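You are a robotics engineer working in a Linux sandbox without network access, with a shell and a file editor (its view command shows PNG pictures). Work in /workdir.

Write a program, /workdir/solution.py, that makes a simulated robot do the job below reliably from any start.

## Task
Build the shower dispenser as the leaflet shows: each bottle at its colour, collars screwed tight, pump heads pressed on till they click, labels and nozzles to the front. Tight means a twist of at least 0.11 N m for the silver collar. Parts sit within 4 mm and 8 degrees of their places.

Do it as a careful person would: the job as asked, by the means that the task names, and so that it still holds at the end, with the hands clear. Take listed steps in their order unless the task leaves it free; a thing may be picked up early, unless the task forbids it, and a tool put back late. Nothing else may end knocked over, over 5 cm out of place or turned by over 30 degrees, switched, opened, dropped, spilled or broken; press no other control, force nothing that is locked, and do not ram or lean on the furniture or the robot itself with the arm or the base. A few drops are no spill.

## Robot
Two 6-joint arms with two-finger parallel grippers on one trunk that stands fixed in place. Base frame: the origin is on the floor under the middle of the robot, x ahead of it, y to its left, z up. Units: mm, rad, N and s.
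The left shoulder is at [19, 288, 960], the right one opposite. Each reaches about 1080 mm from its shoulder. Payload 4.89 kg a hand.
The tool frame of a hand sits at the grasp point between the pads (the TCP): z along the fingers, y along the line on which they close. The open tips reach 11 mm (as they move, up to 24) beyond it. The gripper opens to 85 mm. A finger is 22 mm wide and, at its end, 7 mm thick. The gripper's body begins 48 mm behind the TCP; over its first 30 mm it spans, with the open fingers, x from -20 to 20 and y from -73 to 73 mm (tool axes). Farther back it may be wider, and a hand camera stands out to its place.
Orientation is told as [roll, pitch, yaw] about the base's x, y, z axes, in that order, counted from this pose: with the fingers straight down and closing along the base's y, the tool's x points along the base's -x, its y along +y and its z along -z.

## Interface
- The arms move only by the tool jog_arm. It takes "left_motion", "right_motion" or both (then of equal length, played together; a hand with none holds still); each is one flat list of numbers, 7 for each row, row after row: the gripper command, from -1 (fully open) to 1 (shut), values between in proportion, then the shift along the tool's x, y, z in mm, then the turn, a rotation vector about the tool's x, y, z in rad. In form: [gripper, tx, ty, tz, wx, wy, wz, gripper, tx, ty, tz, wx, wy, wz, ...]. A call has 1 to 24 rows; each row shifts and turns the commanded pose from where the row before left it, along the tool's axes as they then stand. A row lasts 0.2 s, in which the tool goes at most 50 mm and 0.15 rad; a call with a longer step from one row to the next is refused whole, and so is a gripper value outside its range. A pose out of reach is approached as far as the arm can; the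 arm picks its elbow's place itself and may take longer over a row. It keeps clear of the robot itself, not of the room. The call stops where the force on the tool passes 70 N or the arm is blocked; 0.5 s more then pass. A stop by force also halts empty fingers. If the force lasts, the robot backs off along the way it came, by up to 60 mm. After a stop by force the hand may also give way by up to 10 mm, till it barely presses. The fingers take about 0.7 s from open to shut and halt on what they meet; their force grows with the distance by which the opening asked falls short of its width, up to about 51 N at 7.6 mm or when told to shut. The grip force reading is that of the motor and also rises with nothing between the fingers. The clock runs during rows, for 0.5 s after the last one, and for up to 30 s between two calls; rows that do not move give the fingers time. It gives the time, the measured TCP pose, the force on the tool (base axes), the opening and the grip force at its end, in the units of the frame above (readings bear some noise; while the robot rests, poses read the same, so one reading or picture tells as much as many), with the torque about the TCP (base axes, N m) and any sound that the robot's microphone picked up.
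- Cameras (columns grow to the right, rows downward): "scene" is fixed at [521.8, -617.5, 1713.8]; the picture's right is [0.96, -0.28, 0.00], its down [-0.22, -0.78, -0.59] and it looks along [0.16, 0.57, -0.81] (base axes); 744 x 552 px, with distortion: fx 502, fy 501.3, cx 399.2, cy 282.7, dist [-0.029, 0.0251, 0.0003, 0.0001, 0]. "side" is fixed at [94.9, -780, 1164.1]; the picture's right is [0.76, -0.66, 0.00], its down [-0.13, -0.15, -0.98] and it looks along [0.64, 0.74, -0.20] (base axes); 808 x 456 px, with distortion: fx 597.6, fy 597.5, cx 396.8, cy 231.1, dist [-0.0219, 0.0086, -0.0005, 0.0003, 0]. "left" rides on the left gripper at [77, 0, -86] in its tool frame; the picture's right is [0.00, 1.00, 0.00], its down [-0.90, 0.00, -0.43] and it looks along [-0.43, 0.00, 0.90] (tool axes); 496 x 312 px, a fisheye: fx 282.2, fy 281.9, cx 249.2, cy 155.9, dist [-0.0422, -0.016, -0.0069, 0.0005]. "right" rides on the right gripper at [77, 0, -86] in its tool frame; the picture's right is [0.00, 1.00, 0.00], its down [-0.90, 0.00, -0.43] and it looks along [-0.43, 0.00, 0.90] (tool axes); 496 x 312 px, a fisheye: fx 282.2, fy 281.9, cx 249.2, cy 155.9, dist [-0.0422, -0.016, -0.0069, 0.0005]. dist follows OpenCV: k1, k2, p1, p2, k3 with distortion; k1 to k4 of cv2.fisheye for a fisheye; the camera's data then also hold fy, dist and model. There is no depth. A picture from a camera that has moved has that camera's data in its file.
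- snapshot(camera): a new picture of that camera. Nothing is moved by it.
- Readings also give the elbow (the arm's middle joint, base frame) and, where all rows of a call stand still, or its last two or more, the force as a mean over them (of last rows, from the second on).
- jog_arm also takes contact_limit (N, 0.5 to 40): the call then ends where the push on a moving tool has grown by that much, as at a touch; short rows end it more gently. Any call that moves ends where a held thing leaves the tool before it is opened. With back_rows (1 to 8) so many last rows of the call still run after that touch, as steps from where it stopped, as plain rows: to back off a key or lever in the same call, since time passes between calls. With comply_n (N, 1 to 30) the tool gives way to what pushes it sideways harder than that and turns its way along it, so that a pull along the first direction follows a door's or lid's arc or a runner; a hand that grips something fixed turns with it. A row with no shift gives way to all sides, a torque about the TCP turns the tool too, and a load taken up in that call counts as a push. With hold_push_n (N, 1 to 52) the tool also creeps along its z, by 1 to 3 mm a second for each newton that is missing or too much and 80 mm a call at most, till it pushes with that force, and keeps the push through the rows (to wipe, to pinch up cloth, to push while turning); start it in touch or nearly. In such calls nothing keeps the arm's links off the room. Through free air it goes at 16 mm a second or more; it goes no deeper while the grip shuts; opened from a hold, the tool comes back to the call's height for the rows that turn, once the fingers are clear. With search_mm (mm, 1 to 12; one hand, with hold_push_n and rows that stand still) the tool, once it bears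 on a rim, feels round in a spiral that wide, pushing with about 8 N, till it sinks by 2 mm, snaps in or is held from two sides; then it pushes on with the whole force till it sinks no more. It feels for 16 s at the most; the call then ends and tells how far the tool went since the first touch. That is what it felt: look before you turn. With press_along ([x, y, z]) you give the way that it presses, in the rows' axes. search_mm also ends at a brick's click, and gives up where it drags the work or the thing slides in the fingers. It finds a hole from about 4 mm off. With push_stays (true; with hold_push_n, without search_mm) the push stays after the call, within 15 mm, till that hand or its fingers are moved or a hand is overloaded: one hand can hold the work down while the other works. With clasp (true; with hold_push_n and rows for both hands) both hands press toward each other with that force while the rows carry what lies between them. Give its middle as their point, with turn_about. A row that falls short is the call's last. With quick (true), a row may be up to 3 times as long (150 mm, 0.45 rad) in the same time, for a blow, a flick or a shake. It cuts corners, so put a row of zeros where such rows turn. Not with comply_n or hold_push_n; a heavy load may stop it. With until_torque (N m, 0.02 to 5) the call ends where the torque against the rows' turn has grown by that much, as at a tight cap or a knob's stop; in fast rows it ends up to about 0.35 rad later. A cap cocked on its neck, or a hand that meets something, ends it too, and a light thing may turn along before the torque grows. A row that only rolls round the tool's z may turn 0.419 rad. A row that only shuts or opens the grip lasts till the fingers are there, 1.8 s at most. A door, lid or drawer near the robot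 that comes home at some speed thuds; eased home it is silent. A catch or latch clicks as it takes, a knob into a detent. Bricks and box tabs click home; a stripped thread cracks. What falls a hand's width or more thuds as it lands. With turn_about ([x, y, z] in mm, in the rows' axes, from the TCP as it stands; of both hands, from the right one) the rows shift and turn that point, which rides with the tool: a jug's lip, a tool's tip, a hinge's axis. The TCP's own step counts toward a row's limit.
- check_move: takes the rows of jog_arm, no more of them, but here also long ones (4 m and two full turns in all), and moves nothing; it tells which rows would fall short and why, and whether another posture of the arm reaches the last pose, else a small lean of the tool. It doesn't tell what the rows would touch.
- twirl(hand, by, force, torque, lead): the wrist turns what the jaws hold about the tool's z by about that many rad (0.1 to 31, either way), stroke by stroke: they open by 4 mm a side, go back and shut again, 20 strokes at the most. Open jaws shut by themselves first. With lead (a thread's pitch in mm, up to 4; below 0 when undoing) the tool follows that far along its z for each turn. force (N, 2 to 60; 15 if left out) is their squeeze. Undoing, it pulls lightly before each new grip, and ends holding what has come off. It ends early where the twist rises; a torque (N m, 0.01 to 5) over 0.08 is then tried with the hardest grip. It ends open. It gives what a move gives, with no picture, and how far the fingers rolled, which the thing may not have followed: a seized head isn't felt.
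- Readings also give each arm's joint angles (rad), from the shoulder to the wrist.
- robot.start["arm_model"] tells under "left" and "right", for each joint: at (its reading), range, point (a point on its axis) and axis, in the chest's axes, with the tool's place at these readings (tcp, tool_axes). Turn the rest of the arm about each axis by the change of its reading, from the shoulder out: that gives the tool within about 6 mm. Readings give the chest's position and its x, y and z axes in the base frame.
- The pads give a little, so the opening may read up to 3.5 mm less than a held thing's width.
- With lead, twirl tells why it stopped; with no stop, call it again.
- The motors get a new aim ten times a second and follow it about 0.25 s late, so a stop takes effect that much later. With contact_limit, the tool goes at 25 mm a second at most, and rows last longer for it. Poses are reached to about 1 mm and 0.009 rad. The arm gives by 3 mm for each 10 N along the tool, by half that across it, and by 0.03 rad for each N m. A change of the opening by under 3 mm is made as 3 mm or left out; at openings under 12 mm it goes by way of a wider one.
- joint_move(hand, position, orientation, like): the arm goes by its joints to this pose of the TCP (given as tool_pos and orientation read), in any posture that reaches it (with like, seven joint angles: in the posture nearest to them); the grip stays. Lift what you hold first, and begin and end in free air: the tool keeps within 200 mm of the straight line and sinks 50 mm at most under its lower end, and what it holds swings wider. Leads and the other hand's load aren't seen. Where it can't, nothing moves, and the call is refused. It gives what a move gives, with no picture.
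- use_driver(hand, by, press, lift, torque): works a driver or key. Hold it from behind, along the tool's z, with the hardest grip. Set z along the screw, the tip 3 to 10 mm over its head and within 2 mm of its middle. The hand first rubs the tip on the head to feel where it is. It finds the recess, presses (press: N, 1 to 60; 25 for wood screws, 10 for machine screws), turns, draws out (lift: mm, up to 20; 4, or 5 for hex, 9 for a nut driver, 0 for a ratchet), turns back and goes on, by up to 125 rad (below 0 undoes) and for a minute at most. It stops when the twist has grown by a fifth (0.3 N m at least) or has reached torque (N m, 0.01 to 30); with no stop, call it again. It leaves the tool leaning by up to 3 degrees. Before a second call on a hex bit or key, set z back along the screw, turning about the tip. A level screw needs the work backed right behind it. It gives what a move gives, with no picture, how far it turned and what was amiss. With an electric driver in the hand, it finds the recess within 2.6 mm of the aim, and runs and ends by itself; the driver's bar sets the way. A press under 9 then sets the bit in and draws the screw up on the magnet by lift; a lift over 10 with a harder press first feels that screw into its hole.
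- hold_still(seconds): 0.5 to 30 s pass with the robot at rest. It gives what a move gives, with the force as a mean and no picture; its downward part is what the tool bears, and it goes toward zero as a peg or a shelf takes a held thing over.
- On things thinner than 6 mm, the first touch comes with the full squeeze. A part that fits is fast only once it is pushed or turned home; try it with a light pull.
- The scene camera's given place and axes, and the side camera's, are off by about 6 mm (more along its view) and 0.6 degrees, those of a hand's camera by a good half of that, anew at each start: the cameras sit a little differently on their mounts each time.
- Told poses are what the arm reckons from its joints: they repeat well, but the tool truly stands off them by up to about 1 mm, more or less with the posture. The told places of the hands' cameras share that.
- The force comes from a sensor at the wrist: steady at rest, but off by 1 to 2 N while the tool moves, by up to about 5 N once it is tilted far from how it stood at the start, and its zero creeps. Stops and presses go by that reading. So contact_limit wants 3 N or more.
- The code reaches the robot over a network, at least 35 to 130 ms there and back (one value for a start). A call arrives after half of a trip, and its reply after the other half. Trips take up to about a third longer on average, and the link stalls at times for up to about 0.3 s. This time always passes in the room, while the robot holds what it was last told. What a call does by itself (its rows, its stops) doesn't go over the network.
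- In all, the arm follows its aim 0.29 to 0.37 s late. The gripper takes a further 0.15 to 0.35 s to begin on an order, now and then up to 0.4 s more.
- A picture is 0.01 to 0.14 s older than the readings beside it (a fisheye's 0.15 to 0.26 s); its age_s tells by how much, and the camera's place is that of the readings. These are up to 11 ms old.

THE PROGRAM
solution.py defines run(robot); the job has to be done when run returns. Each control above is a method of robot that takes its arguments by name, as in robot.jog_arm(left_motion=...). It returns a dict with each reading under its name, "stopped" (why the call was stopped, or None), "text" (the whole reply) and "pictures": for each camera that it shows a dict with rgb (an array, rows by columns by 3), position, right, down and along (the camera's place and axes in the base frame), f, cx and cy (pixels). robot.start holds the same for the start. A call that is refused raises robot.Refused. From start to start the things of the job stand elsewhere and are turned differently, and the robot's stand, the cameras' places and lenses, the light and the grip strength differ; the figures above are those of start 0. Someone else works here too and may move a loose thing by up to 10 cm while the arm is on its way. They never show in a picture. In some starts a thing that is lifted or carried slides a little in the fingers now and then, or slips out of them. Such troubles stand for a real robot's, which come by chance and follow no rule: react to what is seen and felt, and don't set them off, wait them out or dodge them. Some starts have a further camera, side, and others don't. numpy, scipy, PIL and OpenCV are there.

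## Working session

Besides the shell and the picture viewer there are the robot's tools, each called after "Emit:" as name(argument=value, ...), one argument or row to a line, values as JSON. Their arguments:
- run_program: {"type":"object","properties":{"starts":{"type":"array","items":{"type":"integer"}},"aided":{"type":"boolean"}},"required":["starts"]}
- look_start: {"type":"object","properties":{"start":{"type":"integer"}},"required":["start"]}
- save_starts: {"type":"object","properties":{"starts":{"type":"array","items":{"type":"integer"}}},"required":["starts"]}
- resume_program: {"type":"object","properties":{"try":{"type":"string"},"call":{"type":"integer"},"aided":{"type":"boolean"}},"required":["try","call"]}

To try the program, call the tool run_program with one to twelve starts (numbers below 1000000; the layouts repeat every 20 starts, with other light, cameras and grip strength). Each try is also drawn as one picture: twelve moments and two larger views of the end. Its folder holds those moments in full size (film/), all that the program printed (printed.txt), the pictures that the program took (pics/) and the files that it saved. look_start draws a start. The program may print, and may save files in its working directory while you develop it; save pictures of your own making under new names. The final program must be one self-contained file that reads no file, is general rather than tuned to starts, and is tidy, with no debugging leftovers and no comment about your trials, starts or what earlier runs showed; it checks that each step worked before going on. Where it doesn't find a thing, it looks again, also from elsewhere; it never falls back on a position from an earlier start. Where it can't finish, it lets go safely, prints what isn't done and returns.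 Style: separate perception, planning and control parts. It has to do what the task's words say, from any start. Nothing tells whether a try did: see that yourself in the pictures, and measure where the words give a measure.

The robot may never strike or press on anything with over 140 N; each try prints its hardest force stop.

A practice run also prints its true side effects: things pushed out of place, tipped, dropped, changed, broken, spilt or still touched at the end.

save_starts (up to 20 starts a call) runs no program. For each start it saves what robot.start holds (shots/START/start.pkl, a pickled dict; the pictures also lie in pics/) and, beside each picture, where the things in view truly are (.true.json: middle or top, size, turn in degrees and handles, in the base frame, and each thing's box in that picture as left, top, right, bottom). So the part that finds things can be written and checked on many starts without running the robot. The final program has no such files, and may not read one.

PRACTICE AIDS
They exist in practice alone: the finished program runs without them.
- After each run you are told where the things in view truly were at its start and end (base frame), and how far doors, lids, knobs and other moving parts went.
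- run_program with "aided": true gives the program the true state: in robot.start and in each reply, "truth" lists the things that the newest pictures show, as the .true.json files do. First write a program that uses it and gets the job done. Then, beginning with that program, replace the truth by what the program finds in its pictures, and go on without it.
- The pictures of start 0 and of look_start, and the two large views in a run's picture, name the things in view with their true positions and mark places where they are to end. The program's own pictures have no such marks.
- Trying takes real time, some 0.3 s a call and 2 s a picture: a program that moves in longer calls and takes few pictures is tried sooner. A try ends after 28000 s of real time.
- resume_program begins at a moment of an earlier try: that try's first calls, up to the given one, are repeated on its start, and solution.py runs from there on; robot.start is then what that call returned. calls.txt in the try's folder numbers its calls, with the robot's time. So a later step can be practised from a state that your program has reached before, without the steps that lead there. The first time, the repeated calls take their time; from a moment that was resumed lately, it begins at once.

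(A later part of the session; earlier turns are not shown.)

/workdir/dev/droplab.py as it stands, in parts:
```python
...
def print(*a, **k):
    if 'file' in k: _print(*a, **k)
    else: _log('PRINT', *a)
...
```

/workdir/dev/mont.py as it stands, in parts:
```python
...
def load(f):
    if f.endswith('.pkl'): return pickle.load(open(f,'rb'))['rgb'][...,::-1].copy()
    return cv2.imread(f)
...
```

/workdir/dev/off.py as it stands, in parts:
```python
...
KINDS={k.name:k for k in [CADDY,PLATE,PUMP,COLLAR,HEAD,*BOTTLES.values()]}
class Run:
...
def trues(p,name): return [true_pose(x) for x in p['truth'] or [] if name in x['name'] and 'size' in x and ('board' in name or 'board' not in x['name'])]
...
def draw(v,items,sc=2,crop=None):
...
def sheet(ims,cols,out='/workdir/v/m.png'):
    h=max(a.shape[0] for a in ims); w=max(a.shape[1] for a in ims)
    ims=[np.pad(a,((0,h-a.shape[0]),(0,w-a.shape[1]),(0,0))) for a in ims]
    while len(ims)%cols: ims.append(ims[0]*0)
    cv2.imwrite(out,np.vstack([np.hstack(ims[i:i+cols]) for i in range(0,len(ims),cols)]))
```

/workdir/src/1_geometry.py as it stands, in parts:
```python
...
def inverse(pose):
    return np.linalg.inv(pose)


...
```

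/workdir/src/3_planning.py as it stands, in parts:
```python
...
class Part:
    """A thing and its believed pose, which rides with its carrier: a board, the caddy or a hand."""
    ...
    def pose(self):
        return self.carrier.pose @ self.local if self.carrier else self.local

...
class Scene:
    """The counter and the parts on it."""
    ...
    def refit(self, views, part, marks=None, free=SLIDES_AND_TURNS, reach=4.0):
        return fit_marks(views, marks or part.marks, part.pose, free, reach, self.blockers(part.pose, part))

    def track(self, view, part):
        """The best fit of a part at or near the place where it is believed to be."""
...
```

```bash
cd /workdir; cp dev/sol_028.py solution.py; cat src/2_perception.py
```

```text
# ======================================================================================
# Perception: cameras
# ======================================================================================

class Camera:
    """A fisheye hand camera: its lens, its mount on the tool and its colour cast."""

    def __init__(self, picture, tool):
        self.focal = np.array([picture["f"], picture["fy"]])
        self.centre = np.array([picture["cx"], picture["cy"]])
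        self.bend = np.r_[np.asarray(picture["dist"])[3::-1], 1.0]
        told = frame(picture["position"])
        axes = np.array([picture["right"], picture["down"], picture["along"]]).T
        told[:3, :3] = Rotation.from_matrix(axes).as_matrix()
        self.told_mount = self.mount = inverse(tool) @ told
        self.gains = np.ones(3, np.float32)

    def correct_mount(self, error):
        self.mount = self.told_mount @ frame(error[:3], error[3:6])

    def pixels(self, points):
        off_axis = np.hypot(points[..., 0], points[..., 1]) + 1e-9
        angle = np.minimum(np.arctan2(off_axis, points[..., 2]), 1.35)
        radius = angle * np.polyval(self.bend, angle ** 2)
        return points[..., :2] * (radius / off_axis)[..., None] * self.focal + self.centre

    def rays(self, pixels):
        flat = (pixels - self.centre) / self.focal
        radius = angle = np.linalg.norm(flat, axis=-1) + 1e-9
        for _ in range(8):
            angle = radius / np.polyval(self.bend, angle ** 2)
        return np.concatenate([flat * (np.sin(angle) / radius)[..., None], np.cos(angle)[..., None]], -1)


def sample(image, pixels):
    """The image's values at an array of pixel positions."""
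    at = np.asarray(pixels, np.float32).reshape(len(pixels), -1, 2)
    values = cv2.remap(image, at[..., 0], at[..., 1], cv2.INTER_LINEAR, borderMode=cv2.BORDER_REPLICATE)
    return values.reshape(np.shape(pixels)[:-1] + image.shape[2:])


def blur(image, sigma):
    return cv2.GaussianBlur(image, (0, 0), sigma).reshape(image.shape)


def softness(rgb):
    """The width, in pixels, of the blur on a picture's strongest edges."""
    grey = rgb.mean(-1)
    fine, coarse = (cv2.dilate(np.hypot(*np.gradient(blur(grey, sigma))), np.ones((3, 3))) for sigma in (0.8, 2.0))
    strongest = coarse > np.percentile(coarse, 96)
    ratio = np.median(fine[strongest] / coarse[strongest])
    return np.sqrt(np.clip((2.0 ** 2 - (0.8 * ratio) ** 2) / max(ratio ** 2 - 1, 0.1), 0, 2.5))


def sharpened(rgb, target=0.65):
    """A picture whose blur is taken back to about target (Richardson-Lucy, in linear light)."""
    excess = np.sqrt(max(softness(rgb) ** 2 - target ** 2, 0.01))
    seen = sharp = (rgb.astype(np.float32) / 255 + 0.01) ** 2.2
    for _ in range(8):
        sharp = sharp * blur(seen / blur(sharp, excess), excess)
    return 255 * np.clip(sharp ** (1 / 2.2) - 0.01, 0, 1)


class View:
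    """One picture of a hand camera, with the tool pose and finger opening that go with it."""

    def __init__(self, camera, rgb, tool, opening, held=None):
        self.camera, self.raw, self.tool, self.opening = camera, rgb, tool, opening
        self.blockers = [(finger_solids(int(round(max(opening, 0)))), tool)] + ([held] if held else [])
        self._sharp, self._clear, self._slopes = None, None, {}

    def unladen(self):
        """The same view, with the held part not counted as being in the way."""
        return View(self.camera, self.raw, self.tool, self.opening)

    @property
    def pose(self):
        return self.tool @ self.camera.mount

    @property
    def eye(self):
        return self.pose[:3, 3]

    @property
    def rgb(self):
        if self._sharp is None:
            self._sharp = sharpened(self.raw)
        return self._sharp * self.camera.gains

    def project(self, points):
        return self.camera.pixels(place(inverse(self.pose), points))

    def rays(self, pixels):
        return self.camera.rays(pixels) @ self.pose[:3, :3].T

    def on_level(self, pixels, z):
        rays = self.rays(pixels)
        return self.eye + rays * ((z - self.eye[2]) / rays[..., 2])[..., None]

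    def in_picture(self, pixels, margin=5):
        height, width = self.raw.shape[:2]
        inside = np.all((pixels > margin) & (pixels < (width - 1 - margin, height - 1 - margin)), axis=-1)
        return inside & (np.linalg.norm(pixels - self.camera.centre, axis=-1) < 0.94 * self.camera.focal[0])

    def free_run(self, rays, blockers=()):
        """How far each ray runs before it meets the hand or one of the blockers."""
        return np.min([hit_distance(*blocker, self.eye, rays) for blocker in self.blockers + list(blockers)], axis=0)

    def clear(self, points):
        """Which points of the room are in the picture and not behind the hand."""
        if self._clear is None:
            height, width = self.raw.shape[:2]
            coarse = np.stack(np.meshgrid(np.arange(0, width, 4.0), np.arange(0, height, 4.0)), -1)
            free = np.isinf(self.free_run(self.rays(coarse.reshape(-1, 2))))
            self._clear = cv2.erode(free.reshape(coarse.shape[:2]).astype(np.float32), np.ones((3, 3)))
        pixels = self.project(points)
        return self.in_picture(pixels) & (sample(self._clear, pixels / 4) > 0.9)

    def slopes(self, cue):
        """The cue's slopes along the columns and rows, as a share of the brightness there."""
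        if cue not in self._slopes:
            self._slopes[cue] = contrast_slopes(self.rgb, cue, 0.8)
        return self._slopes[cue]


def level_grid(centre, half, step, z):
    """Points on a level; x grows with the rows and y with the columns."""
    x, y = np.meshgrid(centre[0] + np.arange(-half[0], half[0] + step / 2, step),
                       centre[1] + np.arange(-half[1], half[1] + step / 2, step), indexing="ij")
    return np.stack([x, y, np.full_like(x, z)], -1)


def top_view(view, grid):
    """The picture laid out on a grid, and where that holds anything."""
    return sample(view.rgb, view.project(grid)), view.clear(grid)


# ======================================================================================
# Perception: the counter's height and the cameras' mounts, from the grain of the stone
# ======================================================================================

def grain(view, grid):
    rgb, seen = top_view(view, grid)
    light = np.log(rgb.mean(-1) + 20)
    return np.clip(blur(light, 1.0) - blur(light, 4.0), -0.12, 0.12) * seen, seen


def match_grain(views, grid, slack, half=14):
    """Patches that two views share, as rows of (view, view, pixel in the first, pixel in the second)."""
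    def peak(before, top, after):
        return (before - after) / (2 * (before - 2 * top + after) - 1e-9)

    maps, matches, wide = [grain(view, grid) for view in views], [], half + slack
    for i, (first, seen_first) in enumerate(maps):
        for j, (second, seen_second) in enumerate(maps[:i]):
            shared = cv2.erode((seen_first & seen_second).astype(np.uint8), np.ones((2 * wide + 1,) * 2), borderValue=0)
            for row, col in 2 * half * np.argwhere(shared[::2 * half, ::2 * half]):
                patch = first[row - half:row + half + 1, col - half:col + half + 1]
                if np.median(np.abs(patch)) < 0.01:
                    continue
                score = cv2.matchTemplate(second[row - wide:row + wide + 1, col - wide:col + wide + 1], patch,
                                          cv2.TM_CCOEFF_NORMED)
                r, c = np.unravel_index(score.argmax(), score.shape)
                if score[r, c] > 0.6 and 0 < min(r, c) and max(r, c) < 2 * slack:
                    shift = (r - slack + peak(*score[r - 1:r + 2, c]), c - slack + peak(*score[r, c - 1:c + 2]), 0)
                    matches.append([i, j, *views[i].project(grid[row, col]), *views[j].project(grid[row, col] + shift)])
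    return np.array(matches).reshape(-1, 6)


def calibrate(views, centre, counter):
    """Sets the mount and colour gains of the views' camera; gives the counter's height, or None."""
    camera, state = views[0].camera, np.r_[np.zeros(6), counter]

    def misfit(guess):
        camera.correct_mount(guess)
        gaps = np.zeros((len(matches), 3))
        for index, view in enumerate(views):
            first, second = matches[:, 0] == index, matches[:, 1] == index
            gaps[first] += view.on_level(matches[first, 2:4], guess[6])
            gaps[second] -= view.on_level(matches[second, 4:6], guess[6])
        return np.r_[gaps[:, :2].ravel(), guess[:3] / 30, guess[3:6] * 10]

    camera.correct_mount(state)
    for slack, scales in ((18, (4, 1.5, 0.4)), (5, (1, 0.4)), (3, (0.3,))):
        matches = match_grain(views, level_grid(centre, (200, 220), 1.0, state[6]), slack)
        if len(matches) < 40:
            return None
        for scale in scales:
            state = least_squares(misfit, state, loss="cauchy", f_scale=scale, x_scale=[1, 1, 1] + [0.005] * 3 + [1]).x
        spread = np.median(np.abs(misfit(state)))
    stone = np.vstack([sample(blur(view.raw.astype(np.float32), 3), matches[matches[:, 0] == index, 2:4])
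                       for index, view in enumerate(views) if np.any(matches[:, 0] == index)])
    camera.gains = np.median(stone.mean(1, keepdims=True) / stone, axis=0).astype(np.float32)
    return state[6] if spread < 0.6 else None


# ======================================================================================
# Perception: fitting a shape to the edges in pictures
# ======================================================================================

Fit = namedtuple("Fit", "pose support edges")


def cue_values(rgb, cue):
    values = rgb @ np.array(cue.mix, np.float32).T
    return values if cue.floor is None else np.maximum(values - cue.floor * rgb.mean(-1, keepdims=True), 0)


def contrast_slopes(rgb, cue, sigma):
    values, light = blur(cue_values(rgb, cue), sigma), blur(rgb.mean(-1, keepdims=True), 3.0) + 15
    return np.gradient(values, axis=1) / light, np.gradient(values, axis=0) / light


def visible_edges(view, edges, pose, blockers=()):
    """The edge points that the view can show, and their outward directions in the picture."""
    eye = place(inverse(pose), view.eye)
    points, along, outward = edges.edges(eye)
    pixels = view.project(place(pose, points))
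    normals = unit(view.project(place(pose, points + 0.1 * along)) - pixels)[:, ::-1] * (1, -1)
    normals *= np.sign(np.sum(normals * (view.project(place(pose, points + 0.1 * outward)) - pixels), axis=1))[:, None]
    rays = view.rays(np.vstack([pixels - 3 * normals, pixels + 3 * normals]))
    free = view.free_run(rays, blockers).reshape(2, -1).min(0) > np.linalg.norm(points - eye, axis=1) - 4
    keep = view.in_picture(pixels) & free
    return points[keep], normals[keep]


def edge_profiles(view, cue, pixels, normals, offsets):
    """How strong an edge lies at each offset along each normal, in units of a clear edge."""
    across = normals[:, ::-1] * (1, -1)
    at = (pixels[:, None, None] + offsets[None, :, None, None] * normals[:, None, None]
          + np.array([-1.5, 0, 1.5])[None, None, :, None] * across[:, None, None])
    by_column, by_row = (sample(slope, at).mean(2) for slope in view.slopes(cue))
    fall = -(by_column * normals[:, :1, None] + by_row * normals[:, 1:, None])
    return np.linalg.norm(np.maximum(fall, 0) if cue.signed else fall, axis=-1) / cue.strong


def freedoms(shifts=(), turns=(), about=(0, 0, 0)):
    """Ways in which a pose may be off, each as long as its likely size, and the point it turns about."""
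    ways = [np.r_[shift, 0, 0, 0] for shift in shifts] + [np.r_[0, 0, 0, turn] for turn in turns]
    return np.array(ways).T, np.asarray(about, float)


SLIDES = freedoms([10 * EX, 10 * EY])
SLIDES_AND_TURNS = freedoms([10 * EX, 10 * EY], [0.3 * EZ])


def fit_marks(views, marks, pose, free=SLIDES_AND_TURNS, reach=4.0, blockers=()):
    """Moves a pose, by up to about reach, till the marks lie on the edges in the pictures.

    The fit's support is the share of the marks' visible points that found their edge.
    """
    ways, about = free
    pivot = place(pose, about)

    def moved(amounts):
        twist = ways @ amounts[:-1]
        return frame(pivot + twist[:3], twist[3:]) @ frame(-pivot) @ pose

    state = np.zeros(ways.shape[1] + 1)  # the last entry is how much wider blur makes the thing look
    steps = 0.01 * np.eye(len(state))
    scale = max(view.camera.focal[0] / np.linalg.norm(view.eye - pivot) for view in views)
    for radius in (max(reach * scale, 3), max(reach * scale / 2, 3), 3):
        offsets = np.arange(-np.ceil(radius) - 1, np.ceil(radius) + 1.1, 0.5)
        profiles, effects = [], []
        for view, (edges, cue) in product(views, marks):
            points, normals = visible_edges(view, edges, moved(state), blockers)
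            if len(points):
                pixels = view.project(place(moved(state), points))
                profiles.append(edge_profiles(view, cue, pixels, normals, offsets))
                effects.append(np.c_[np.transpose([
                    np.sum((view.project(place(moved(state + step), points)) - pixels) * normals, axis=1) / 0.01
                    for step in steps[:-1]]), np.full(len(points), 0.15)])
        if sum(map(len, profiles)) < 12:
            return Fit(pose, 0.0, 0)
        state, agree = settle_on_edges(np.vstack(profiles), offsets, np.vstack(effects), state, radius)
    return Fit(moved(state), agree.mean(), len(agree))


def settle_on_edges(profiles, offsets, effects, state, radius):
    """Lets every edge point pull toward a peak of its profile, ever more narrowly."""
    before, middle, after = profiles[:, :-2], profiles[:, 1:-1], profiles[:, 2:]
    strength = np.where((middle >= before) & (middle > after), middle / (middle + 0.7), 0)
    peaks = offsets[1:-1] + 0.25 * (before - after) / np.minimum(before - 2 * middle + after, -1e-6)
    rows, start = np.arange(len(profiles)), state * np.r_[np.ones(len(state) - 1), 0]
    for sigma in np.geomspace(radius / 1.5, 0.7, 7):
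        expected = effects @ (state - start)
        pull = strength * np.exp(-0.5 * ((peaks - expected[:, None]) / sigma) ** 2)
        best = pull.argmax(1)
        weight = pull[rows, best]
        state = np.linalg.solve((effects.T * weight) @ effects + np.eye(len(state)),
                                (effects.T * weight) @ (peaks[rows, best] + effects @ start))
    return state, np.minimum(weight / 0.5, 1)


# ======================================================================================
# Perception: searching for things, and reading tags and labels
# ======================================================================================

def edge_map(views, cue, grid):
    """The edges on a level as complex numbers, at twice their angle if the cue has no sign."""
    total, sightings = 0, 0
    for view in views:
        rgb, seen = top_view(view, grid)
        by_column, by_row = contrast_slopes(rgb, cue, 1.0)
        slope = np.sum((by_row + 1j * by_column) ** (1 if cue.signed else 2), axis=-1)
        size = np.abs(slope) ** (1 if cue.signed else 0.5)
        total = total + seen * slope / (np.abs(slope) + 1e-9) * size / (size + cue.strong)
        sightings = sightings + seen
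    total = total / np.maximum(sightings, 1)
    return blur(np.stack([total.real, total.imag], -1).astype(np.float32), 0.8)


def plan_layers(marks, rest):
    """The marks as seen from straight above, in layers of (cue, height, points, inward directions)."""
    eye, layers = place(inverse(rest), 1e4 * EZ), []
    for edges, cue in marks:
        points, _, outward = edges.edges(eye)
        points, inward = place(rest, points), -outward @ rest[:3, :3].T
        bands = np.round((points[:, 2] - points[:, 2].min(initial=1e4)) / 25)
        for band in np.unique(bands):
            inside = bands == band
            layers.append((cue, points[inside, 2].mean(), points[inside] @ (1, 1j, 0), inward[inside] @ (1, 1j, 0)))
    return layers


def bare_stone(views, grid):
    """From 0 to 1, how well two views agree on the grain at each point: there nothing stands."""
    maps, agreement = [grain(view, grid) for view in views], np.zeros(grid.shape[:2], np.float32)
    for (first, _), (second, _) in combinations(maps, 2):
        shared = blur(first * second, 4.0) / np.sqrt((blur(first ** 2, 4.0) + 2e-5) * (blur(second ** 2, 4.0) + 2e-5))
        agreement = np.maximum(agreement, shared)
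    unseen = sum(seen.astype(int) for _, seen in maps) < 2
    return np.maximum(np.clip((agreement - 0.3) / 0.4, 0, 1), unseen).astype(np.float32)


def rough_places(views, marks, rest, period, centre, half, count, ground=None):
    """The poses near centre, turned from rest about the vertical, where the marks best match the pictures.

    If the height of the ground is given, places where the bare stone shows are left out.
    """
    layers = plan_layers(marks, rest)
    radius = max(np.abs(points).max() for _, _, points, _ in layers)
    step = np.clip(radius / 40, 1.5, 4)
    size, yaws = int(radius / step) + 2, np.arange(0, period or 1e-6, 2.5 * step / radius)
    scores, maps = 0, {}
    for cue, z, points, inward in layers:
        grid = level_grid(centre, np.add(half, radius), step, round(z))
        if (cue, round(z)) not in maps:
            maps[cue, round(z)] = edge_map(views, cue, grid)
        layer_scores = []
        for turn in np.exp(1j * yaws):
            stencil, cells = np.zeros((2 * size + 1,) * 2, complex), np.round(points * turn / step) + size * (1 + 1j)
            directions = (inward * turn) ** (1 if cue.signed else 2)
            np.add.at(stencil, (cells.real.astype(int), cells.imag.astype(int)), directions)
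            layer_scores.append(sum(cv2.filter2D(maps[cue, round(z)][..., i], -1, part, borderType=cv2.BORDER_CONSTANT)
                                    for i, part in enumerate((stencil.real, stencil.imag))))
        scores = scores + np.array(layer_scores)
    score, best_yaw, poses = scores.max(0), scores.argmax(0), []
    if ground is not None:
        bare = blur(bare_stone(views, level_grid(centre, np.add(half, radius), 1.0, ground)), 3.0)
        score *= 1 - cv2.resize(bare, score.shape[::-1])
    for _ in range(count):
        row, col = np.unravel_index(score.argmax(), score.shape)
        poses.append(upright(*grid[row, col, :2], 0, yaws[best_yaw[row, col]]) @ rest)
        cv2.circle(score, (int(col), int(row)), max(size // 2, 3), -1e9, -1)
    return poses


def find_board(views, centre, half, heights):
    """The wooden board near centre; its known size tells on which of the heights it lies."""
    free = freedoms([10 * EX, 10 * EY, 20 * EZ], [0.3 * EZ])
    fits = [fit_marks(views, BOARD.marks, pose, free, reach=14)
            for z in heights for pose in rough_places(views, BOARD.marks, upright(0, 0, z), np.pi, centre, half, 1)]
    best = fit_marks(views, BOARD.marks, max(fits, key=lambda fit: fit.support * np.sqrt(fit.edges)).pose, free)
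    facing_robot = best.pose @ upright(0, 0, 0, np.pi * (best.pose[0, 1] < 0))
    return facing_robot if best.support > 0.55 else None


def colouring(view, cue, points):
    """From 0 to 1, how clearly each point shows the cue's colour."""
    rgb = sample(view.rgb, view.project(points))
    return np.clip(cue_values(rgb, cue)[..., 0] / (rgb.mean(-1) + 15) / (2 * cue.strong), 0, 1)


def neck_shows(view, pump):
    """Tells whether a bottle's bare neck shows where a pump's flange is to cover it."""
    ring = place(pump, Rim(circle(9), PUMP_FLANGE).points)
    return max(colouring(view, cue, ring).mean() for cue in COLOURS.values()) > 0.7


def darkness(views, silhouette, pose, blockers):
    """The share of a silhouette that is clearly darker inside than outside, all over the thing alike."""
    darker = [np.zeros(0)]
    for view in views:
        points, normals = visible_edges(view, silhouette, pose, blockers)
        if len(points):
            pixels, light = view.project(place(pose, points)), blur(view.rgb.mean(-1), 1.2) + 15
            inside, outside = (sample(light, pixels + offset * normals) for offset in (-3, 4))
            darker.append(outside > 1.25 * np.maximum(inside, np.median(inside)))
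    return np.mean(np.concatenate(darker + [[0]]))


def face_nozzle(views, head):
    """The head's pose turned to where its nozzle shows as a dark bar; None if none does.

    Beside and behind the head, the gaps between the collars may look like one too, so a bar counts less there.
    """
    strips = np.array([[(x + spread, y, NOZZLE_HEIGHT) for spread in (-1.5, 0, 1.5) for y in range(-33, -22, 2)]
                       for x in (-8.5, 0, 8.5)])
    turns = np.radians(np.arange(-180, 180, 2))
    points, contrast = np.array([place(head @ upright(0, 0, 0, turn), strips) for turn in turns]), 0
    for view in views:
        left, bar, right = sample(view.rgb.mean(-1), view.project(points)).mean(-1).T + 15
        contrast = np.maximum(contrast, view.clear(points).all((1, 2)) * (1 - bar / np.minimum(left, right)))
    contrast *= np.where(np.abs(turns) < 0.9, 1, 0.4)
    return head @ upright(0, 0, 0, turns[contrast.argmax()]) if contrast.max() > 0.17 else None


def front_patch(view, pose, xs, y, zs, blockers=()):
    """Points on a part's front that the view shows, and how many pixels they stand for."""
    points = place(pose, [(x, y, z) for x in np.linspace(*xs, 7) for z in np.linspace(*zs, 7)])
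    distance, rays = np.linalg.norm(points - view.eye, axis=1), unit(points - view.eye)
    facing = rays @ pose[:3, 1]
    seen = (facing > 0.12) & view.clear(points) & (view.free_run(rays, blockers) > distance)
    pixels = np.ptp(xs) * np.ptp(zs) * np.mean(seen * facing * (view.camera.focal[0] / distance) ** 2)
    return points[seen], pixels


def read_tags(views, caddy):
    """The colours of the tags on the caddy's front, from its -x end on; None if it shows none."""
    shown, weight = np.zeros((3, len(COLOURS))), np.full((3, 1), 1e-6)
    for view, pocket in product(views, range(3)):
        middle = (pocket - 1) * PITCH
        points, pixels = front_patch(view, caddy, (middle - 20, middle + 20), -36, (12, 28))
        if pixels > 0:
            shown[pocket] += [pixels * colouring(view, cue, points).mean() for cue in COLOURS.values()]
            weight[pocket] += pixels
    shown /= weight
    order = max(permutations(range(len(COLOURS))), key=lambda colours: shown[range(3), colours].sum())
    return [list(COLOURS)[i] for i in order] if np.sort(shown[range(3), order])[1] > 0.3 else None


def face_label(views, kind, pose, blockers):
    """The bottle's pose turned so that its label is its front; None if the views don't tell."""
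    cue, faces, paleness = kind.marks[0][1], [pose @ upright(0, 0, 0, k * np.pi / 2) for k in range(4)], {}
    for index, face in enumerate(faces):
        label, weight = 0.0, 0.0
        for view in views:
            points, pixels = front_patch(view, face, (-11, 11), -22.5, (45, 70), blockers)
            if pixels > 0:
                label, weight = label + pixels * (1 - colouring(view, cue, points).mean()), weight + pixels
        if weight > 90:
            paleness[index] = label / weight
    palest = max(paleness, key=paleness.get, default=None)
    if palest is not None and paleness[palest] > 0.6:
        return faces[palest]
    if len(paleness) == 3 and paleness[palest] < 0.35:
        return faces[6 - sum(paleness)]
    return None
```

```bash
cd /workdir && sed -n '/^class Part/,/^class Reach/p' src/3_planning.py | head -220; cat dev/off.py
```

```text
class Part:
    """A thing and its believed pose, which rides with its carrier: a board, the caddy or a hand."""

    def __init__(self, kind, local, carrier=None, marks=None):
        self.kind, self.local, self.carrier, self.marks = kind, local, carrier, marks or kind.marks

    @property
    def pose(self):
        return self.carrier.pose @ self.local if self.carrier else self.local

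    def put(self, pose, carrier=None):
        self.local, self.carrier = inverse(carrier.pose) @ pose if carrier else pose, carrier

    @property
    def middle(self):
        return middle(self.kind, self.pose)

    @property
    def sign(self):
        """What tells where it is: itself or, for a pump in its holder, the board."""
        return self if self.marks else self.carrier


class Scene:
    """The counter and the parts on it."""

    def __init__(self):
        self.counter, self.caddy = None, None
        self.boards, self.parts = [], []
        self.misses = []  # tool poses at which a grasp came to nothing

    @property
    def between(self):
        """The point midway between the boards."""
        return np.mean([board.pose[:3, 3] for board in self.boards], axis=0)

    def loose(self, kind):
        """The parts of a kind that are neither held nor built in."""
        return [part for part in self.parts if part.kind is kind and part.carrier in (None, *self.boards)]

    def standing(self, but=None):
        """All that has a body and is not in a hand."""
        return [part for part in self.boards + self.parts
                if part is not but and part.kind.solids and (part.carrier is None or isinstance(part.carrier, Part))]

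    def blockers(self, pose, but=None):
        """What may hide a thing at this pose."""
        return [(part.kind.solids, part.pose) for part in self.standing(but) if apart(part.pose, pose) < 130]

    def obstacles(self, but=None):
        return np.vstack([skin(part.kind, part.pose) for part in self.standing(but)] + [np.zeros((1, 3))])

    @staticmethod
    def over(board, points):
        return np.all(np.abs(place(inverse(board.pose), points)[..., :2]) < BOARD_HALF, axis=-1)

    def surface(self, points):
        """The height of the board or the counter under each point."""
        return self.counter + BOARD_HEIGHT * np.any([self.over(board, points) for board in self.boards], axis=0)

    def add(self, part):
        """Adds a loose part; it rides with the board that it lies on."""
        part.put(part.pose, next((board for board in self.boards if self.over(board, part.middle)), None))
        self.parts.append(part)
        return part

    def in_work_area(self, point):
        """Tells whether a point lies over the strip of the counter on which the boards stand."""
        first, second = (board.pose[:3, 3] for board in self.boards)
        return abs(np.cross(unit(first - second), point - first)[2]) < 140

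    def passing_height(self, start, goal, radius):
        """The top of all that stands within radius of the straight way between two points."""
        points, way = self.obstacles(), (goal - start)[:2]
        share = np.clip((points[:, :2] - start[:2]) @ way / (way @ way + 1e-9), 0, 1)
        near = np.linalg.norm(points[:, :2] - start[:2] - share[:, None] * way, axis=1) < radius
        return points[near, 2].max(initial=self.counter + BOARD_HEIGHT)

    def missed(self, part):
        """How many grasps have come to nothing where a part is."""
        points = skin(part.kind, part.pose)[:, :2]
        return sum(np.linalg.norm(points - miss[:2, 3], axis=1).min() < 15 for miss in self.misses)

    def taken_up(self, kind, pose):
        """Tells whether a known part already fills the room that this one would need."""
        points = skin(kind, pose)
        return any(np.mean(gap_to(part.kind.solids, part.pose, points) < 0) > 0.15
                   or gap_to(kind.solids, pose, part.middle[None]).min() < 3
                   for part in self.standing() if part not in self.boards)

    def refit(self, views, part, marks=None, free=SLIDES_AND_TURNS, reach=4.0):
        return fit_marks(views, marks or part.marks, part.pose, free, reach, self.blockers(part.pose, part))

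    def track(self, view, part):
        """The best fit of a part at or near the place where it is believed to be."""
        best, pose = self.refit([view], part), part.pose
        if best.support < 0.8 or apart(best.pose, pose) > 2:
            blockers = self.blockers(pose, part)
            nudges = [(*offset, 0) for offset in circle(7)[::5]]
            if part.kind.period == np.pi:  # a long thing fits half well when it is off along its length
                nudges += [pose[:3, 0] * distance for distance in (-38, -27, -16, 16, 27, 38)]
            starts = [best.pose] + [shifted(pose, nudge) for nudge in nudges]
            fits = [fit_marks([view], part.marks, start, blockers=blockers) for start in starts]
            found = max(fits, key=lambda fit: fit.support)
            if found.support > max(best.support + 0.03, part.kind.proof.anywhere):
                best = fit_marks([view], part.marks, found.pose, blockers=blockers)
        return best

    def sight_seated(self, views, part):
        """The part's pose, if the views show it at its place in the caddy; else None."""
        kind, expected = part.kind, part.pose
        needed = {PLATE.name: 0.64, COLLAR.name: 0.6, HEAD.name: 0.5}.get(kind.name, kind.proof.in_place)
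        if kind is PLATE:
            fit = self.refit(views, part, kind.marks, freedoms([3 * EX, 3 * EY, 3 * EZ], [0.05 * EX, 0.05 * EZ]))
        elif kind is HEAD:
            faced = face_nozzle(views, expected)
            if faced is None:
                return None
            fit = fit_marks(views, kind.marks, faced, blockers=self.blockers(expected, part))
        else:
            fit = self.refit(views, part, kind.top, SLIDES) if kind.period == 0 else self.refit(views, part, kind.marks)
        near = apart(fit.pose, expected) < 4.5 and abs(fit.pose[2, 3] - expected[2, 3]) < 6
        empty = kind is PUMP and neck_shows(views[-1], expected)
        return fit.pose if near and fit.support > needed and not empty else None

    def sight_upright(self, views, kind, centre, count, half=(140, 190)):
        """Adds the parts of a kind, up to count, that the views show standing on a board near centre."""
        free = freedoms([10 * EX, 10 * EY, 8 * EZ], [0.3 * EZ]) if kind is PLATE else SLIDES_AND_TURNS
        rest, fits, added = upright(0, 0, self.counter + BOARD_HEIGHT), [], []
        for pose in rough_places(views, kind.marks, rest, kind.period, centre, half, count + 2):
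            pose = at_height(pose, self.surface(pose[:3, 3]) + RAIL_HEIGHT / 2 * (kind is PLATE))
            fits.append(fit_marks(views, kind.marks, pose, free, 6.0, self.blockers(pose)))
        for fit in sorted(fits, key=lambda fit: -fit.support):
            proven = fit.support > kind.proof.anywhere and fit.edges > 60
            if proven and len(added) < count and not self.taken_up(kind, fit.pose):
                added.append(self.add(Part(kind, fit.pose)))
        return added

    def sight_stray(self, views, kind, centre, half, count):
        """The likeliest unknown parts of a kind near centre, however they lie; they are not added."""
        found = []
        for look in [Look(0 * EX, kind.period, kind.marks)] * bool(kind.marks) + list(kind.strays):
            for pose in self._rough_strays(views, kind, look, centre, half, count + 2):
                fit = self._fit_stray(views, kind, look, pose)
                dark = darkness(views, HEAD.marks[0][0], fit.pose, self.blockers(fit.pose)) if kind is HEAD else 1.0
                proven = fit.support > kind.proof.anywhere and fit.edges > 90 and dark > 0.6
                if proven and not self.taken_up(kind, fit.pose):
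                    merit = fit.support + 0.5 * dark - 0.1 * (kind is COLLAR and tilt(fit.pose) > 1)
                    found.append((merit, Part(kind, fit.pose, marks=look.marks)))
        parts = []
        for _, part in sorted(found, key=lambda entry: -entry[0]):
            if all(np.linalg.norm(part.middle - other.middle) > 25 for other in parts):
                parts.append(part)
        return parts[:count]

    def _rough_strays(self, views, kind, look, centre, half, count):
        """Rough poses near centre at which a part may lie in the given way, on the counter or on a board."""
        rest, poses = frame(turn=look.turn), []
        rest = shifted(rest, -middle(kind, rest))
        for level in (self.counter, self.counter + BOARD_HEIGHT):
            for pose in rough_places(views, look.marks, resting(kind, rest, level), look.period, centre, half, count,
                                     self.counter if kind is COLLAR else None):
                pose = resting(kind, pose, self.surface(middle(kind, pose)))
                if self.in_work_area(middle(kind, pose)) and all(apart(pose, other) > 6 for other in poses):
                    poses.append(pose)
        return poses

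    def _fit_stray(self, views, kind, look, pose):
        """Fits all of a part's pose; what then stands about upright is fitted as standing so."""
        blockers = self.blockers(pose)
        free = freedoms([10 * EX, 10 * EY, 3 * EZ], [0.3 * EZ, 0.06 * EX, 0.06 * EY], middle(kind, np.eye(4)))
        for reach in (8.0, 3.0):
            fit = fit_marks(views, look.marks, pose, free, reach, blockers)
            pose = fit.pose
        if tilt(pose) < 0.17 and kind is not PLATE:
            pose = at_height(levelled(pose), self.surface(pose[:3, 3]))
            return max(fit, fit_marks(views, look.marks, pose, blockers=blockers),
                       key=lambda fit: fit.support + 0.12 * (tilt(fit.pose) < 1e-6))
        return fit


# ======================================================================================
# Planning: reach and ways
# ======================================================================================

class Reach:
"""offline helpers"""
import pickle,glob,sys,time,os
exec(''.join(open(f).read() for f in sorted(glob.glob('/workdir/src/[123]*.py'))))
np.set_printoptions(precision=2,suppress=True,linewidth=200)
KINDS={k.name:k for k in [CADDY,PLATE,PUMP,COLLAR,HEAD,*BOTTLES.values()]}
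class Run:
    def __init__(s,run):
        s.P={}; s.name=run; cams={}
        fs=sorted(glob.glob(f'/workdir/runs/{run}/[0-9]*.pkl'))
        for f in fs:
            p=pickle.load(open(f,'rb')); p['tag']=os.path.basename(f)[4:-4]; p['n']=int(os.path.basename(f)[:3]); p['tcp']=p['tool'][:3,3]; s.P[p['n']]=p; cams[p['side']]=p['cam']; p['run']=run
        for p in s.P.values():
            c=Camera.__new__(Camera); c.__dict__.update(cams[p['side']])
            p['v']=View(c,p['rgb'],p['tool'],p['w'],p['held'] and (KINDS[p['held'][0]].solids,p['held'][1]))
    def __getitem__(s,n): return s.P[n]
    def get(s,*tags,side=None): return [p for p in s.P.values() if p['tag'] in tags and side in(None,p['side'])]
def runs(*prefixes): return [Run(os.path.basename(d)) for pre in prefixes for d in sorted(glob.glob(f'/workdir/runs/{pre}_start*'))]
def believed(p,name): return [T for n,T,c in p['parts'] if n==name]
def blockers_of(p,pose): return [(KINDS[n].solids,T) for n,T,c in p['parts'] if c!='Arm' and 3<np.linalg.norm((T-pose)[:3,3]) and apart(T,pose)<130]
def true_pose(x):
    a=np.radians(x['yaw']); c=np.array(x['centre'])
    if 'head' in x['name']: c=c+11.5*np.array([-np.sin(a),np.cos(a),0])
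    return upright(c[0],c[1],x['foot_top_z'][0],a)
def trues(p,name): return [true_pose(x) for x in p['truth'] or [] if name in x['name'] and 'size' in x and ('board' in name or 'board' not in x['name'])]
def nearest(p,name,q=None):
    t=trues(p,name); q=p['tcp'] if q is None else q
    return min(t,key=lambda T:np.linalg.norm(T[:2,3]-q[:2])) if t else None
def err(T,U,sym=2*np.pi): return np.r_[(T-U)[:3,3],np.degrees((heading(T)-heading(U)+sym/2)%sym-sym/2)]
def draw(v,items,sc=2,crop=None):
    a=cv2.resize(v.raw[...,::-1],None,fx=sc,fy=sc,interpolation=cv2.INTER_CUBIC); al=[]
    for sh,T in [(e,T) for k,T in items for e,_ in (k.marks if hasattr(k,'marks') else k)]:
        P,n=visible_edges(v,sh,T); uv=v.project(place(T,P)) if len(P) else np.zeros((0,2)); al.append(uv)
        for u in (uv+.5)*sc-.5: cv2.circle(a,(int(round(u[0])),int(round(u[1]))),1 if sc>3 else 0,(0,0,255),-1)
    if crop:
        al=np.vstack(al); c=((al.min(0)+al.max(0))/2*sc).astype(int) if len(al) else np.array(a.shape[1::-1])//2; h=crop*sc
        a=np.pad(a,((h,h),(h,h),(0,0)))[c[1]:c[1]+2*h,c[0]:c[0]+2*h]
    return np.ascontiguousarray(a)
def sheet(ims,cols,out='/workdir/v/m.png'):
    h=max(a.shape[0] for a in ims); w=max(a.shape[1] for a in ims)
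    ims=[np.pad(a,((0,h-a.shape[0]),(0,w-a.shape[1]),(0,0))) for a in ims]
    while len(ims)%cols: ims.append(ims[0]*0)
    cv2.imwrite(out,np.vstack([np.hstack(ims[i:i+cols]) for i in range(0,len(ims),cols)]))
```

```bash
cd /workdir && nproc && ls -d runs/0{17,20,21,22,23,24,25,26,27,30,32}_* 2>/dev/null | wc -l && cat > dev/trackstat.py <<'E'
# all single-view caddy tracks in logged runs: prior error, first fit, best multi-start fit
exec(open('/workdir/dev/off.py').read())
from multiprocessing import Pool
def scene_of(p):
    sc=Scene(); sc.counter=p['counter']
    for n,T,c in p['parts']:
        if c=='Arm': continue
        part=Part(KINDS[n],T); sc.parts.append(part)
        if part.kind is CADDY: sc.caddy=part
    return sc
def one(d):
    R=Run(d); out=[]
    for p in R.P.values():
        if p['tag'].split('-')[-1] not in ('aim','inspect','slide_caddy') or not trues(p,'caddy'): continue
        sc=scene_of(p); U=trues(p,'caddy')[0]; c=sc.caddy
        if c is None: continue
        e=lambda T: np.r_[(inverse(U)@T)[:2,3]]
        f0=sc.refit([p['v']],c); f1=sc.track(p['v'],c)
        out.append(dict(run=d,n=p['n'],tag=p['tag'],held=p['held'] and p['held'][0],prior=e(c.pose),e0=e(f0.pose),s0=f0.support,n0=f0.edges,e1=e(f1.pose),s1=f1.support,n1=f1.edges))
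    return out
if __name__=='__main__':
    ds=[os.path.basename(d) for pre in sys.argv[1:] for d in sorted(glob.glob(f'/workdir/runs/{pre}_start*'))]
    with Pool(os.cpu_count()) as P: res=sum(P.map(one,ds,1),[])
    pickle.dump(res,open('/tmp/trackstat.pkl','wb')); print(len(res))
E
export OMP_NUM_THREADS=1; time timeout 560 python3 dev/trackstat.py 032 030 027 026 020 017
```

```text
2
49
1015
real	0m55.147s
user	1m39.264s
sys	0m4.550s
```

```bash
cd /workdir && cat > /tmp/ts.py <<'E'
import pickle,numpy as np,collections
np.set_printoptions(precision=1,suppress=True,linewidth=200)
res=pickle.load(open('/tmp/trackstat.pkl','rb')); N=np.linalg.norm
g=collections.defaultdict(list)
for r in res: g[(r['tag'].split('-')[0][:14]+'-'+r['tag'].split('-')[-1])].append(r)
for k,rs in g.items():
    ok=[r for r in rs if N(r['prior'])<3]
    if not ok: continue
    print(k,len(rs),'prior ok',len(ok),'s0 pct',np.percentile([r['s0'] for r in ok],[0,5,50])*100,'n0',np.percentile([r['n0'] for r in ok],[0,5,50]),'e0 max/95',np.percentile([N(r['e0']) for r in ok],[100,95]),'jumped',sum(N(r['e1'])>3 for r in ok), 'prior95', np.percentile([N(r['prior']) for r in ok],[95]))
print('wrong jumps'); seen=collections.Counter()
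for r in res:
    if N(r['e1'])>3 and r['s1']>.5:
        seen[r['run']]+=1
        if seen[r['run']]<4: print(' ',r['run'],r['n'],r['tag'][-22:],'prior',r['prior'],'e0',r['e0'],f"{r['s0']:.2f} n{r['n0']}",'e1',r['e1'],f"{r['s1']:.2f} n{r['n1']}")
print('prior bad')
for r in res:
    if N(r['prior'])>=3: print(' ',r['run'],r['n'],r['tag'][-22:],'prior',r['prior'],'e0',r['e0'],f"{r['s0']:.2f} n{r['n0']}",'e1',r['e1'],f"{r['s1']:.2f} n{r['n1']}")
E
python3 /tmp/ts.py; grep -n "Proof\|proof" src/1_geometry.py; sed -n '/^CADDY/,/^[A-Z_]* =/p' src/1_geometry.py
```

```text
fit_bottles-aim 151 prior ok 147 s0 pct [56.4 58.1 85.5] n0 [61. 63. 96.] e0 max/95 [2.3 1.8] jumped 30 prior95 [1.3]
fit_bottles-inspect 115 prior ok 115 s0 pct [81.5 85.8 94.7] n0 [ 90. 119. 191.] e0 max/95 [1.6 1.4] jumped 0 prior95 [1.3]
fit_plate-aim 39 prior ok 37 s0 pct [78.  85.6 92.6] n0 [32.  37.2 62. ] e0 max/95 [2.  1.5] jumped 0 prior95 [1.4]
fit_plate-inspect 38 prior ok 38 s0 pct [91.9 92.5 95.4] n0 [ 81.   98.7 113.5] e0 max/95 [1.5 1.3] jumped 0 prior95 [1.5]
fit_pumps-aim 119 prior ok 115 s0 pct [89.  93.1 97.6] n0 [60. 63. 84.] e0 max/95 [2.  1.4] jumped 0 prior95 [1.5]
fit_pumps-inspect 114 prior ok 114 s0 pct [84.7 90.2 95.9] n0 [ 85.   90.3 112. ] e0 max/95 [2.1 1.5] jumped 0 prior95 [1.4]
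fit_collars-aim 117 prior ok 115 s0 pct [86.  90.7 96.3] n0 [ 65.   85.7 108. ] e0 max/95 [1.9 1.6] jumped 0 prior95 [1.7]
fit_heads-aim 122 prior ok 118 s0 pct [90.  92.3 96.6] n0 [ 64.   85.8 111. ] e0 max/95 [1.8 1.5] jumped 0 prior95 [1.6]
fit_heads-inspect 170 prior ok 168 s0 pct [66.2 71.9 89.9] n0 [49.  67.3 88. ] e0 max/95 [3.7 1.6] jumped 4 prior95 [1.5]
fit_plate-slide_caddy 6 prior ok 6 s0 pct [84.7 84.9 89.1] n0 [105.  107.2 121.5] e0 max/95 [2.4 2.1] jumped 0 prior95 [1.1]
fit_heads-slide_caddy 9 prior ok 8 s0 pct [85.6 86.3 91. ] n0 [ 71.   84.3 114.5] e0 max/95 [1.1 1.1] jumped 0 prior95 [0.9]
fit_bottles-slide_caddy 5 prior ok 4 s0 pct [90.3 90.4 92.3] n0 [188.  195.9 263.5] e0 max/95 [1.6 1.5] jumped 0 prior95 [1.1]
fit_pumps-slide_caddy 7 prior ok 7 s0 pct [93.2 93.2 93.6] n0 [100.  101.8 118. ] e0 max/95 [1.4 1.4] jumped 0 prior95 [1.2]
fit_collars-slide_caddy 3 prior ok 3 s0 pct [92.8 93.1 95.5] n0 [102. 102. 102.] e0 max/95 [0.5 0.5] jumped 0 prior95 [1.4]
wrong jumps
  032_start185 66 _heads-true_up-inspect prior [ 0.3 -0.6] e0 [ 0.5 -0.2] 0.76 n108 e1 [-37.7  -0. ] 0.84 n82
  032_start200 21 fit_bottles-aim prior [-0.6 -0.8] e0 [-0.6 -0.5] 0.67 n67 e1 [13.9 -0.4] 0.82 n38
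  032_start200 25 fit_bottles-aim prior [ 0.6 -0.9] e0 [2.3 0. ] 0.63 n62 e1 [13.7 -0.3] 0.76 n39
  032_start200 29 fit_bottles-aim prior [ 0.5 -0.7] e0 [-0.3 -1. ] 0.61 n66 e1 [14.4 -0.1] 0.83 n39
  030_start185 21 fit_bottles-aim prior [-0.2 -0.6] e0 [-1.8 -0.3] 0.58 n68 e1 [35.3  1.5] 0.74 n14
  030_start185 70 _heads-true_up-inspect prior [ 0.8 -1.4] e0 [ 0.1 -0.9] 0.80 n108 e1 [-32.2  -0.4] 0.84 n85
  027_start85 21 fit_bottles-aim prior [0.1 0.3] e0 [0.3 0.3] 0.61 n65 e1 [27.6  1. ] 0.75 n20
  026_start85 21 fit_bottles-aim prior [-0.2  1.6] e0 [0.2 1.5] 0.57 n64 e1 [-6.2  1.5] 0.76 n72
  020_start76 21 fit_bottles-aim prior [-0.2 -0.3] e0 [ 0.  -0.4] 0.61 n64 e1 [13.2  0.3] 0.81 n38
  020_start76 74 _heads-true_up-inspect prior [-0.2  0.2] e0 [2.9 0.7] 0.90 n86 e1 [2.9 0.7] 0.90 n86
  017_start68 68 _heads-true_up-inspect prior [ 0.  -0.1] e0 [ 3.7 -0.1] 0.91 n84 e1 [ 3.7 -0.1] 0.91 n84
prior bad
  032_start185 67 _heads-true_up-inspect prior [-37.7  -0. ] e0 [-37.3  -0.5] 0.62 n111 e1 [ 0.1 -0.5] 0.93 n105
  030_start185 71 _heads-true_up-inspect prior [-32.2  -0.4] e0 [-29.4  -0.5] 0.65 n93 e1 [ 0.6 -0.9] 0.91 n96
  020_start75 60 it_bottles-slide_caddy prior [ -8.5 -81.8] e0 [-10.4 -82.6] 0.29 n226 e1 [-10.4 -82.6] 0.29 n226
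  020_start76 33 fit_bottles-aim prior [-20.1 -48.1] e0 [-20.6 -45.8] 0.33 n112 e1 [-20.6 -45.8] 0.33 n112
  020_start76 75 fit_heads-slide_caddy prior [3.1 0.7] e0 [-0.4  0.4] 0.89 n91 e1 [-0.4  0.4] 0.89 n91
  020_start76 81 fit_heads-aim prior [3.1 0.7] e0 [-0.3  0.3] 0.98 n107 e1 [-0.3  0.3] 0.98 n107
  020_start77 37 fit_plate-aim prior [-19.8 -81.4] e0 [-19.6 -80.7] 0.38 n38 e1 [-19.6 -80.7] 0.38 n38
  020_start77 67 fit_pumps-aim prior [-30. -40.] e0 [-28.9 -40.1] 0.31 n104 e1 [-28.9 -40.1] 0.31 n104
  020_start77 198 fit_heads-aim prior [ 3.2 -2.2] e0 [-0.6 -0.5] 0.94 n94 e1 [-0.6 -0.5] 0.94 n94
  020_start78 45 fit_pumps-aim prior [ -8.  -71.3] e0 [ -7.4 -70.7] 0.26 n63 e1 [ -7.4 -70.7] 0.26 n63
  020_start78 87 fit_collars-aim prior [-21.6 -44.3] e0 [-23.9 -44.3] 0.24 n112 e1 [-23.9 -44.3] 0.24 n112
  020_start79 27 fit_bottles-aim prior [ 19.6 -35.8] e0 [ 21.9 -37. ] 0.29 n61 e1 [ 21.9 -37. ] 0.29 n61
  020_start79 62 fit_pumps-aim prior [  9.7 -71. ] e0 [  7.1 -70.7] 0.28 n98 e1 [  7.1 -70.7] 0.28 n98
  020_start80 50 fit_pumps-aim prior [  4.  -74.7] e0 [  1.5 -74.3] 0.40 n96 e1 [  1.5 -74.3] 0.40 n96
  020_start80 90 fit_heads-aim prior [ 21.  -65.6] e0 [ 22.6 -66.4] 0.30 n102 e1 [ 22.6 -66.4] 0.30 n102
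  020_start81 25 fit_bottles-aim prior [ 22.6 -63.8] e0 [ 22.9 -70.8] 0.31 n71 e1 [ 22.9 -70.8] 0.31 n71
  020_start82 37 fit_plate-aim prior [-15.9 -79. ] e0 [-14.9 -78. ] 0.38 n63 e1 [-14.9 -78. ] 0.38 n63
  020_start82 67 fit_collars-aim prior [ 24.7 -44.7] e0 [ 22.1 -43.2] 0.31 n82 e1 [ 22.1 -43.2] 0.31 n82
  017_start59 31 fit_bottles-aim prior [-75.8   6.3] e0 [-73.2   1.9] 0.27 n114 e1 [-73.2   1.9] 0.27 n114
  017_start68 71 fit_heads-aim prior [ 3.7 -0.1] e0 [-0.6 -0.3] 0.97 n79 e1 [-0.6 -0.3] 0.97 n79
268:Proof = namedtuple("Proof", "anywhere in_place", defaults=(0.6, 0.42))
274:Kind = namedtuple("Kind", "name solids marks top period width hold grips strays pinches proof",
275:                  defaults=((), np.pi, 0.0, 0.0, ((0.0, 0), (np.pi, 0)), (), (), Proof()))
310:                proof=Proof(anywhere=0.52))
313:BOARD = Kind("board", [], [(Silhouette(_board), WOOD)], proof=Proof(0.62, 0.57))
316:             proof=Proof(0.75, 0.52))
CADDY_HEIGHT, POCKET_FLOOR = 38.0, 10.0
SHOULDER, NECK_TOP = 85.0, 106.0
PLATE_THICKNESS, RAIL_HEIGHT, RAIL_ROW = 5.0, 9.0, -50.0
PUMP_FLANGE, PUMP_TOP = 90.5, 114.5
COLLAR_HEIGHT, HEAD_HEIGHT, NOZZLE_HEIGHT = 18.0, 20.0, 16.0
HOLDER_TOP, PUMP_IN_HOLDER = 80.0, 10.5
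BOARD_COLUMNS, HOLDER_ROW, COLLAR_ROW, HEAD_ROW = (-80.0, 0.0, 80.0), 62.0, 5.0, -55.0
THREAD_LEAD, THREAD_ANGLE = 2.65, 18.6
COLLAR_SEAT, HEAD_SEAT = 93.0, 120.0  # over the bottle's foot
COLLAR_TRAVEL, HEAD_TRAVEL = THREAD_LEAD * THREAD_ANGLE / (2 * np.pi), 8.0

# The support that a fit needs to count as the thing: anywhere, and where it is believed to be.
Proof = namedtuple("Proof", "anywhere in_place", defaults=(0.6, 0.42))
# solids: its body. marks: pairs of edges and the cue that shows them. top: the marks by which
# the next part is aimed at it. period: the turn after which it looks the same, 0 if it is round.
# width: between the pads. hold: how high above its foot the finger tips take it. grips: the
# tool's headings against its own, each with a cost. strays: how it may lie away from its place.
# pinches: how it may be taken when it has fallen.
Kind = namedtuple("Kind", "name solids marks top period width hold grips strays pinches proof",
                  defaults=((), np.pi, 0.0, 0.0, ((0.0, 0), (np.pi, 0)), (), (), Proof()))
Look = namedtuple("Look", "turn period marks")
# lines: those of the part's axes on which the pads may close; without any, it is round there.
Pinch = namedtuple("Pinch", "point width lines", defaults=[()])

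_board = [Prism(outline(*BOARD_HALF, 1, spacing=6), 0, BOARD_HEIGHT)]
_stands = [Prism(circle(radius, (x, row)), BOARD_HEIGHT, top) for x in BOARD_COLUMNS
           for radius, row, top in ((7.3, HOLDER_ROW, HOLDER_TOP), (8.5, COLLAR_ROW, 12), (3.5, HEAD_ROW, 12))]
_rails = [Prism(outline(2.5, 22, 1, (x, RAIL_ROW)), BOARD_HEIGHT, BOARD_HEIGHT + RAIL_HEIGHT) for x in (-30, 30)]
_caddy = [Prism(outline(97.5, 36, 1, spacing=4), 0, CADDY_HEIGHT)]
_pockets = [Rim(outline(23.7, 23.7, 8, (k * PITCH, 0), 3), CADDY_HEIGHT, hole=True) for k in (-1, 0, 1)]
_bottle = [Prism(outline(21.9, 21.9, 7), 3, SHOULDER - 2), Prism(circle(10), SHOULDER - 2, NECK_TOP)]
_mouth = (Rim(circle(8), NECK_TOP, hole=True), BRIGHT)
_plate = [Prism(outline(90, 20, 0.5, spacing=3), 0, PLATE_THICKNESS)]
_plate_holes = [Rim(circle(12, (k * PITCH, 0)), PLATE_THICKNESS, hole=True) for k in (-1, 0, 1)]
_pump = [Prism(circle(2.3), 0, 68), Prism(circle(6.4), 68, PUMP_FLANGE),
         Prism(circle(10.4), PUMP_FLANGE, PUMP_FLANGE + 2), Prism(circle(6), PUMP_FLANGE + 2, PUMP_TOP - 10),
         Prism(circle(4.5), PUMP_TOP - 10, PUMP_TOP)]
_collar = [Prism(circle(15.8), 0, COLLAR_HEIGHT - 0.5)]
_collar_top = [Rim(circle(15.8), COLLAR_HEIGHT - 0.8), Rim(circle(6.6), COLLAR_HEIGHT, hole=True)]
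_head = [Prism(circle(10.3), 0, 10), Prism(circle(11.3), 10, HEAD_HEIGHT - 1.5),
         Prism(outline(3.5, 13.5, 1, (0, -21), 1.5), 13, 19)]
_collar_foot = [Rim(circle(15.6), 0, down=True), Rim(circle(12.3), 0, hole=True, down=True)]
_head_marks = [(Silhouette(_head), BLACK), (Rim(circle(4.8), 0, hole=True, down=True), FAINT)]
_quarter, _full = np.pi / 2, 2 * np.pi


def _marks(edges, cue):
    return [(edge, cue) for edge in edges]


def _bottle_kind(colour):
    marks = [(Silhouette(_bottle), COLOURS[colour]), _mouth]
    return Kind(colour + " bottle", _bottle, marks, [_mouth], period=_quarter, width=45.0, hold=62.0,
                strays=[Look(_quarter * EX, _full, marks[:1])], pinches=[Pinch((0, 0, 55), 45.0, (EX, EY))],
                proof=Proof(anywhere=0.52))


BOARD = Kind("board", [], [(Silhouette(_board), WOOD)], proof=Proof(0.62, 0.57))
CADDY = Kind("caddy", _caddy, _marks([_caddy[0].high] + _pockets, BRIGHT), width=72.0, hold=14.5,
             proof=Proof(0.75, 0.52))
BOTTLES = {colour: _bottle_kind(colour) for colour in COLOURS}
```

```bash
cd /workdir && cat > /tmp/v1.py <<'E'
exec(open('/workdir/dev/trackstat.py').read().split("if __name__")[0])
R=Run('032_start200'); p=R[21]; sc=scene_of(p); v=p['v']
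f0=sc.refit([v],sc.caddy); f1=sc.track(v,sc.caddy); print(f0.support,f0.edges,f1.support,f1.edges,f1.pose[:3,3])
sheet([draw(v,[(CADDY,f0.pose)]),draw(v,[(CADDY,f1.pose)])],2)
E
python3 /tmp/v1.py
```

```text
0.671670277812229 67 0.8192939825996699 38 [668.57 -87.86 837.54]
```

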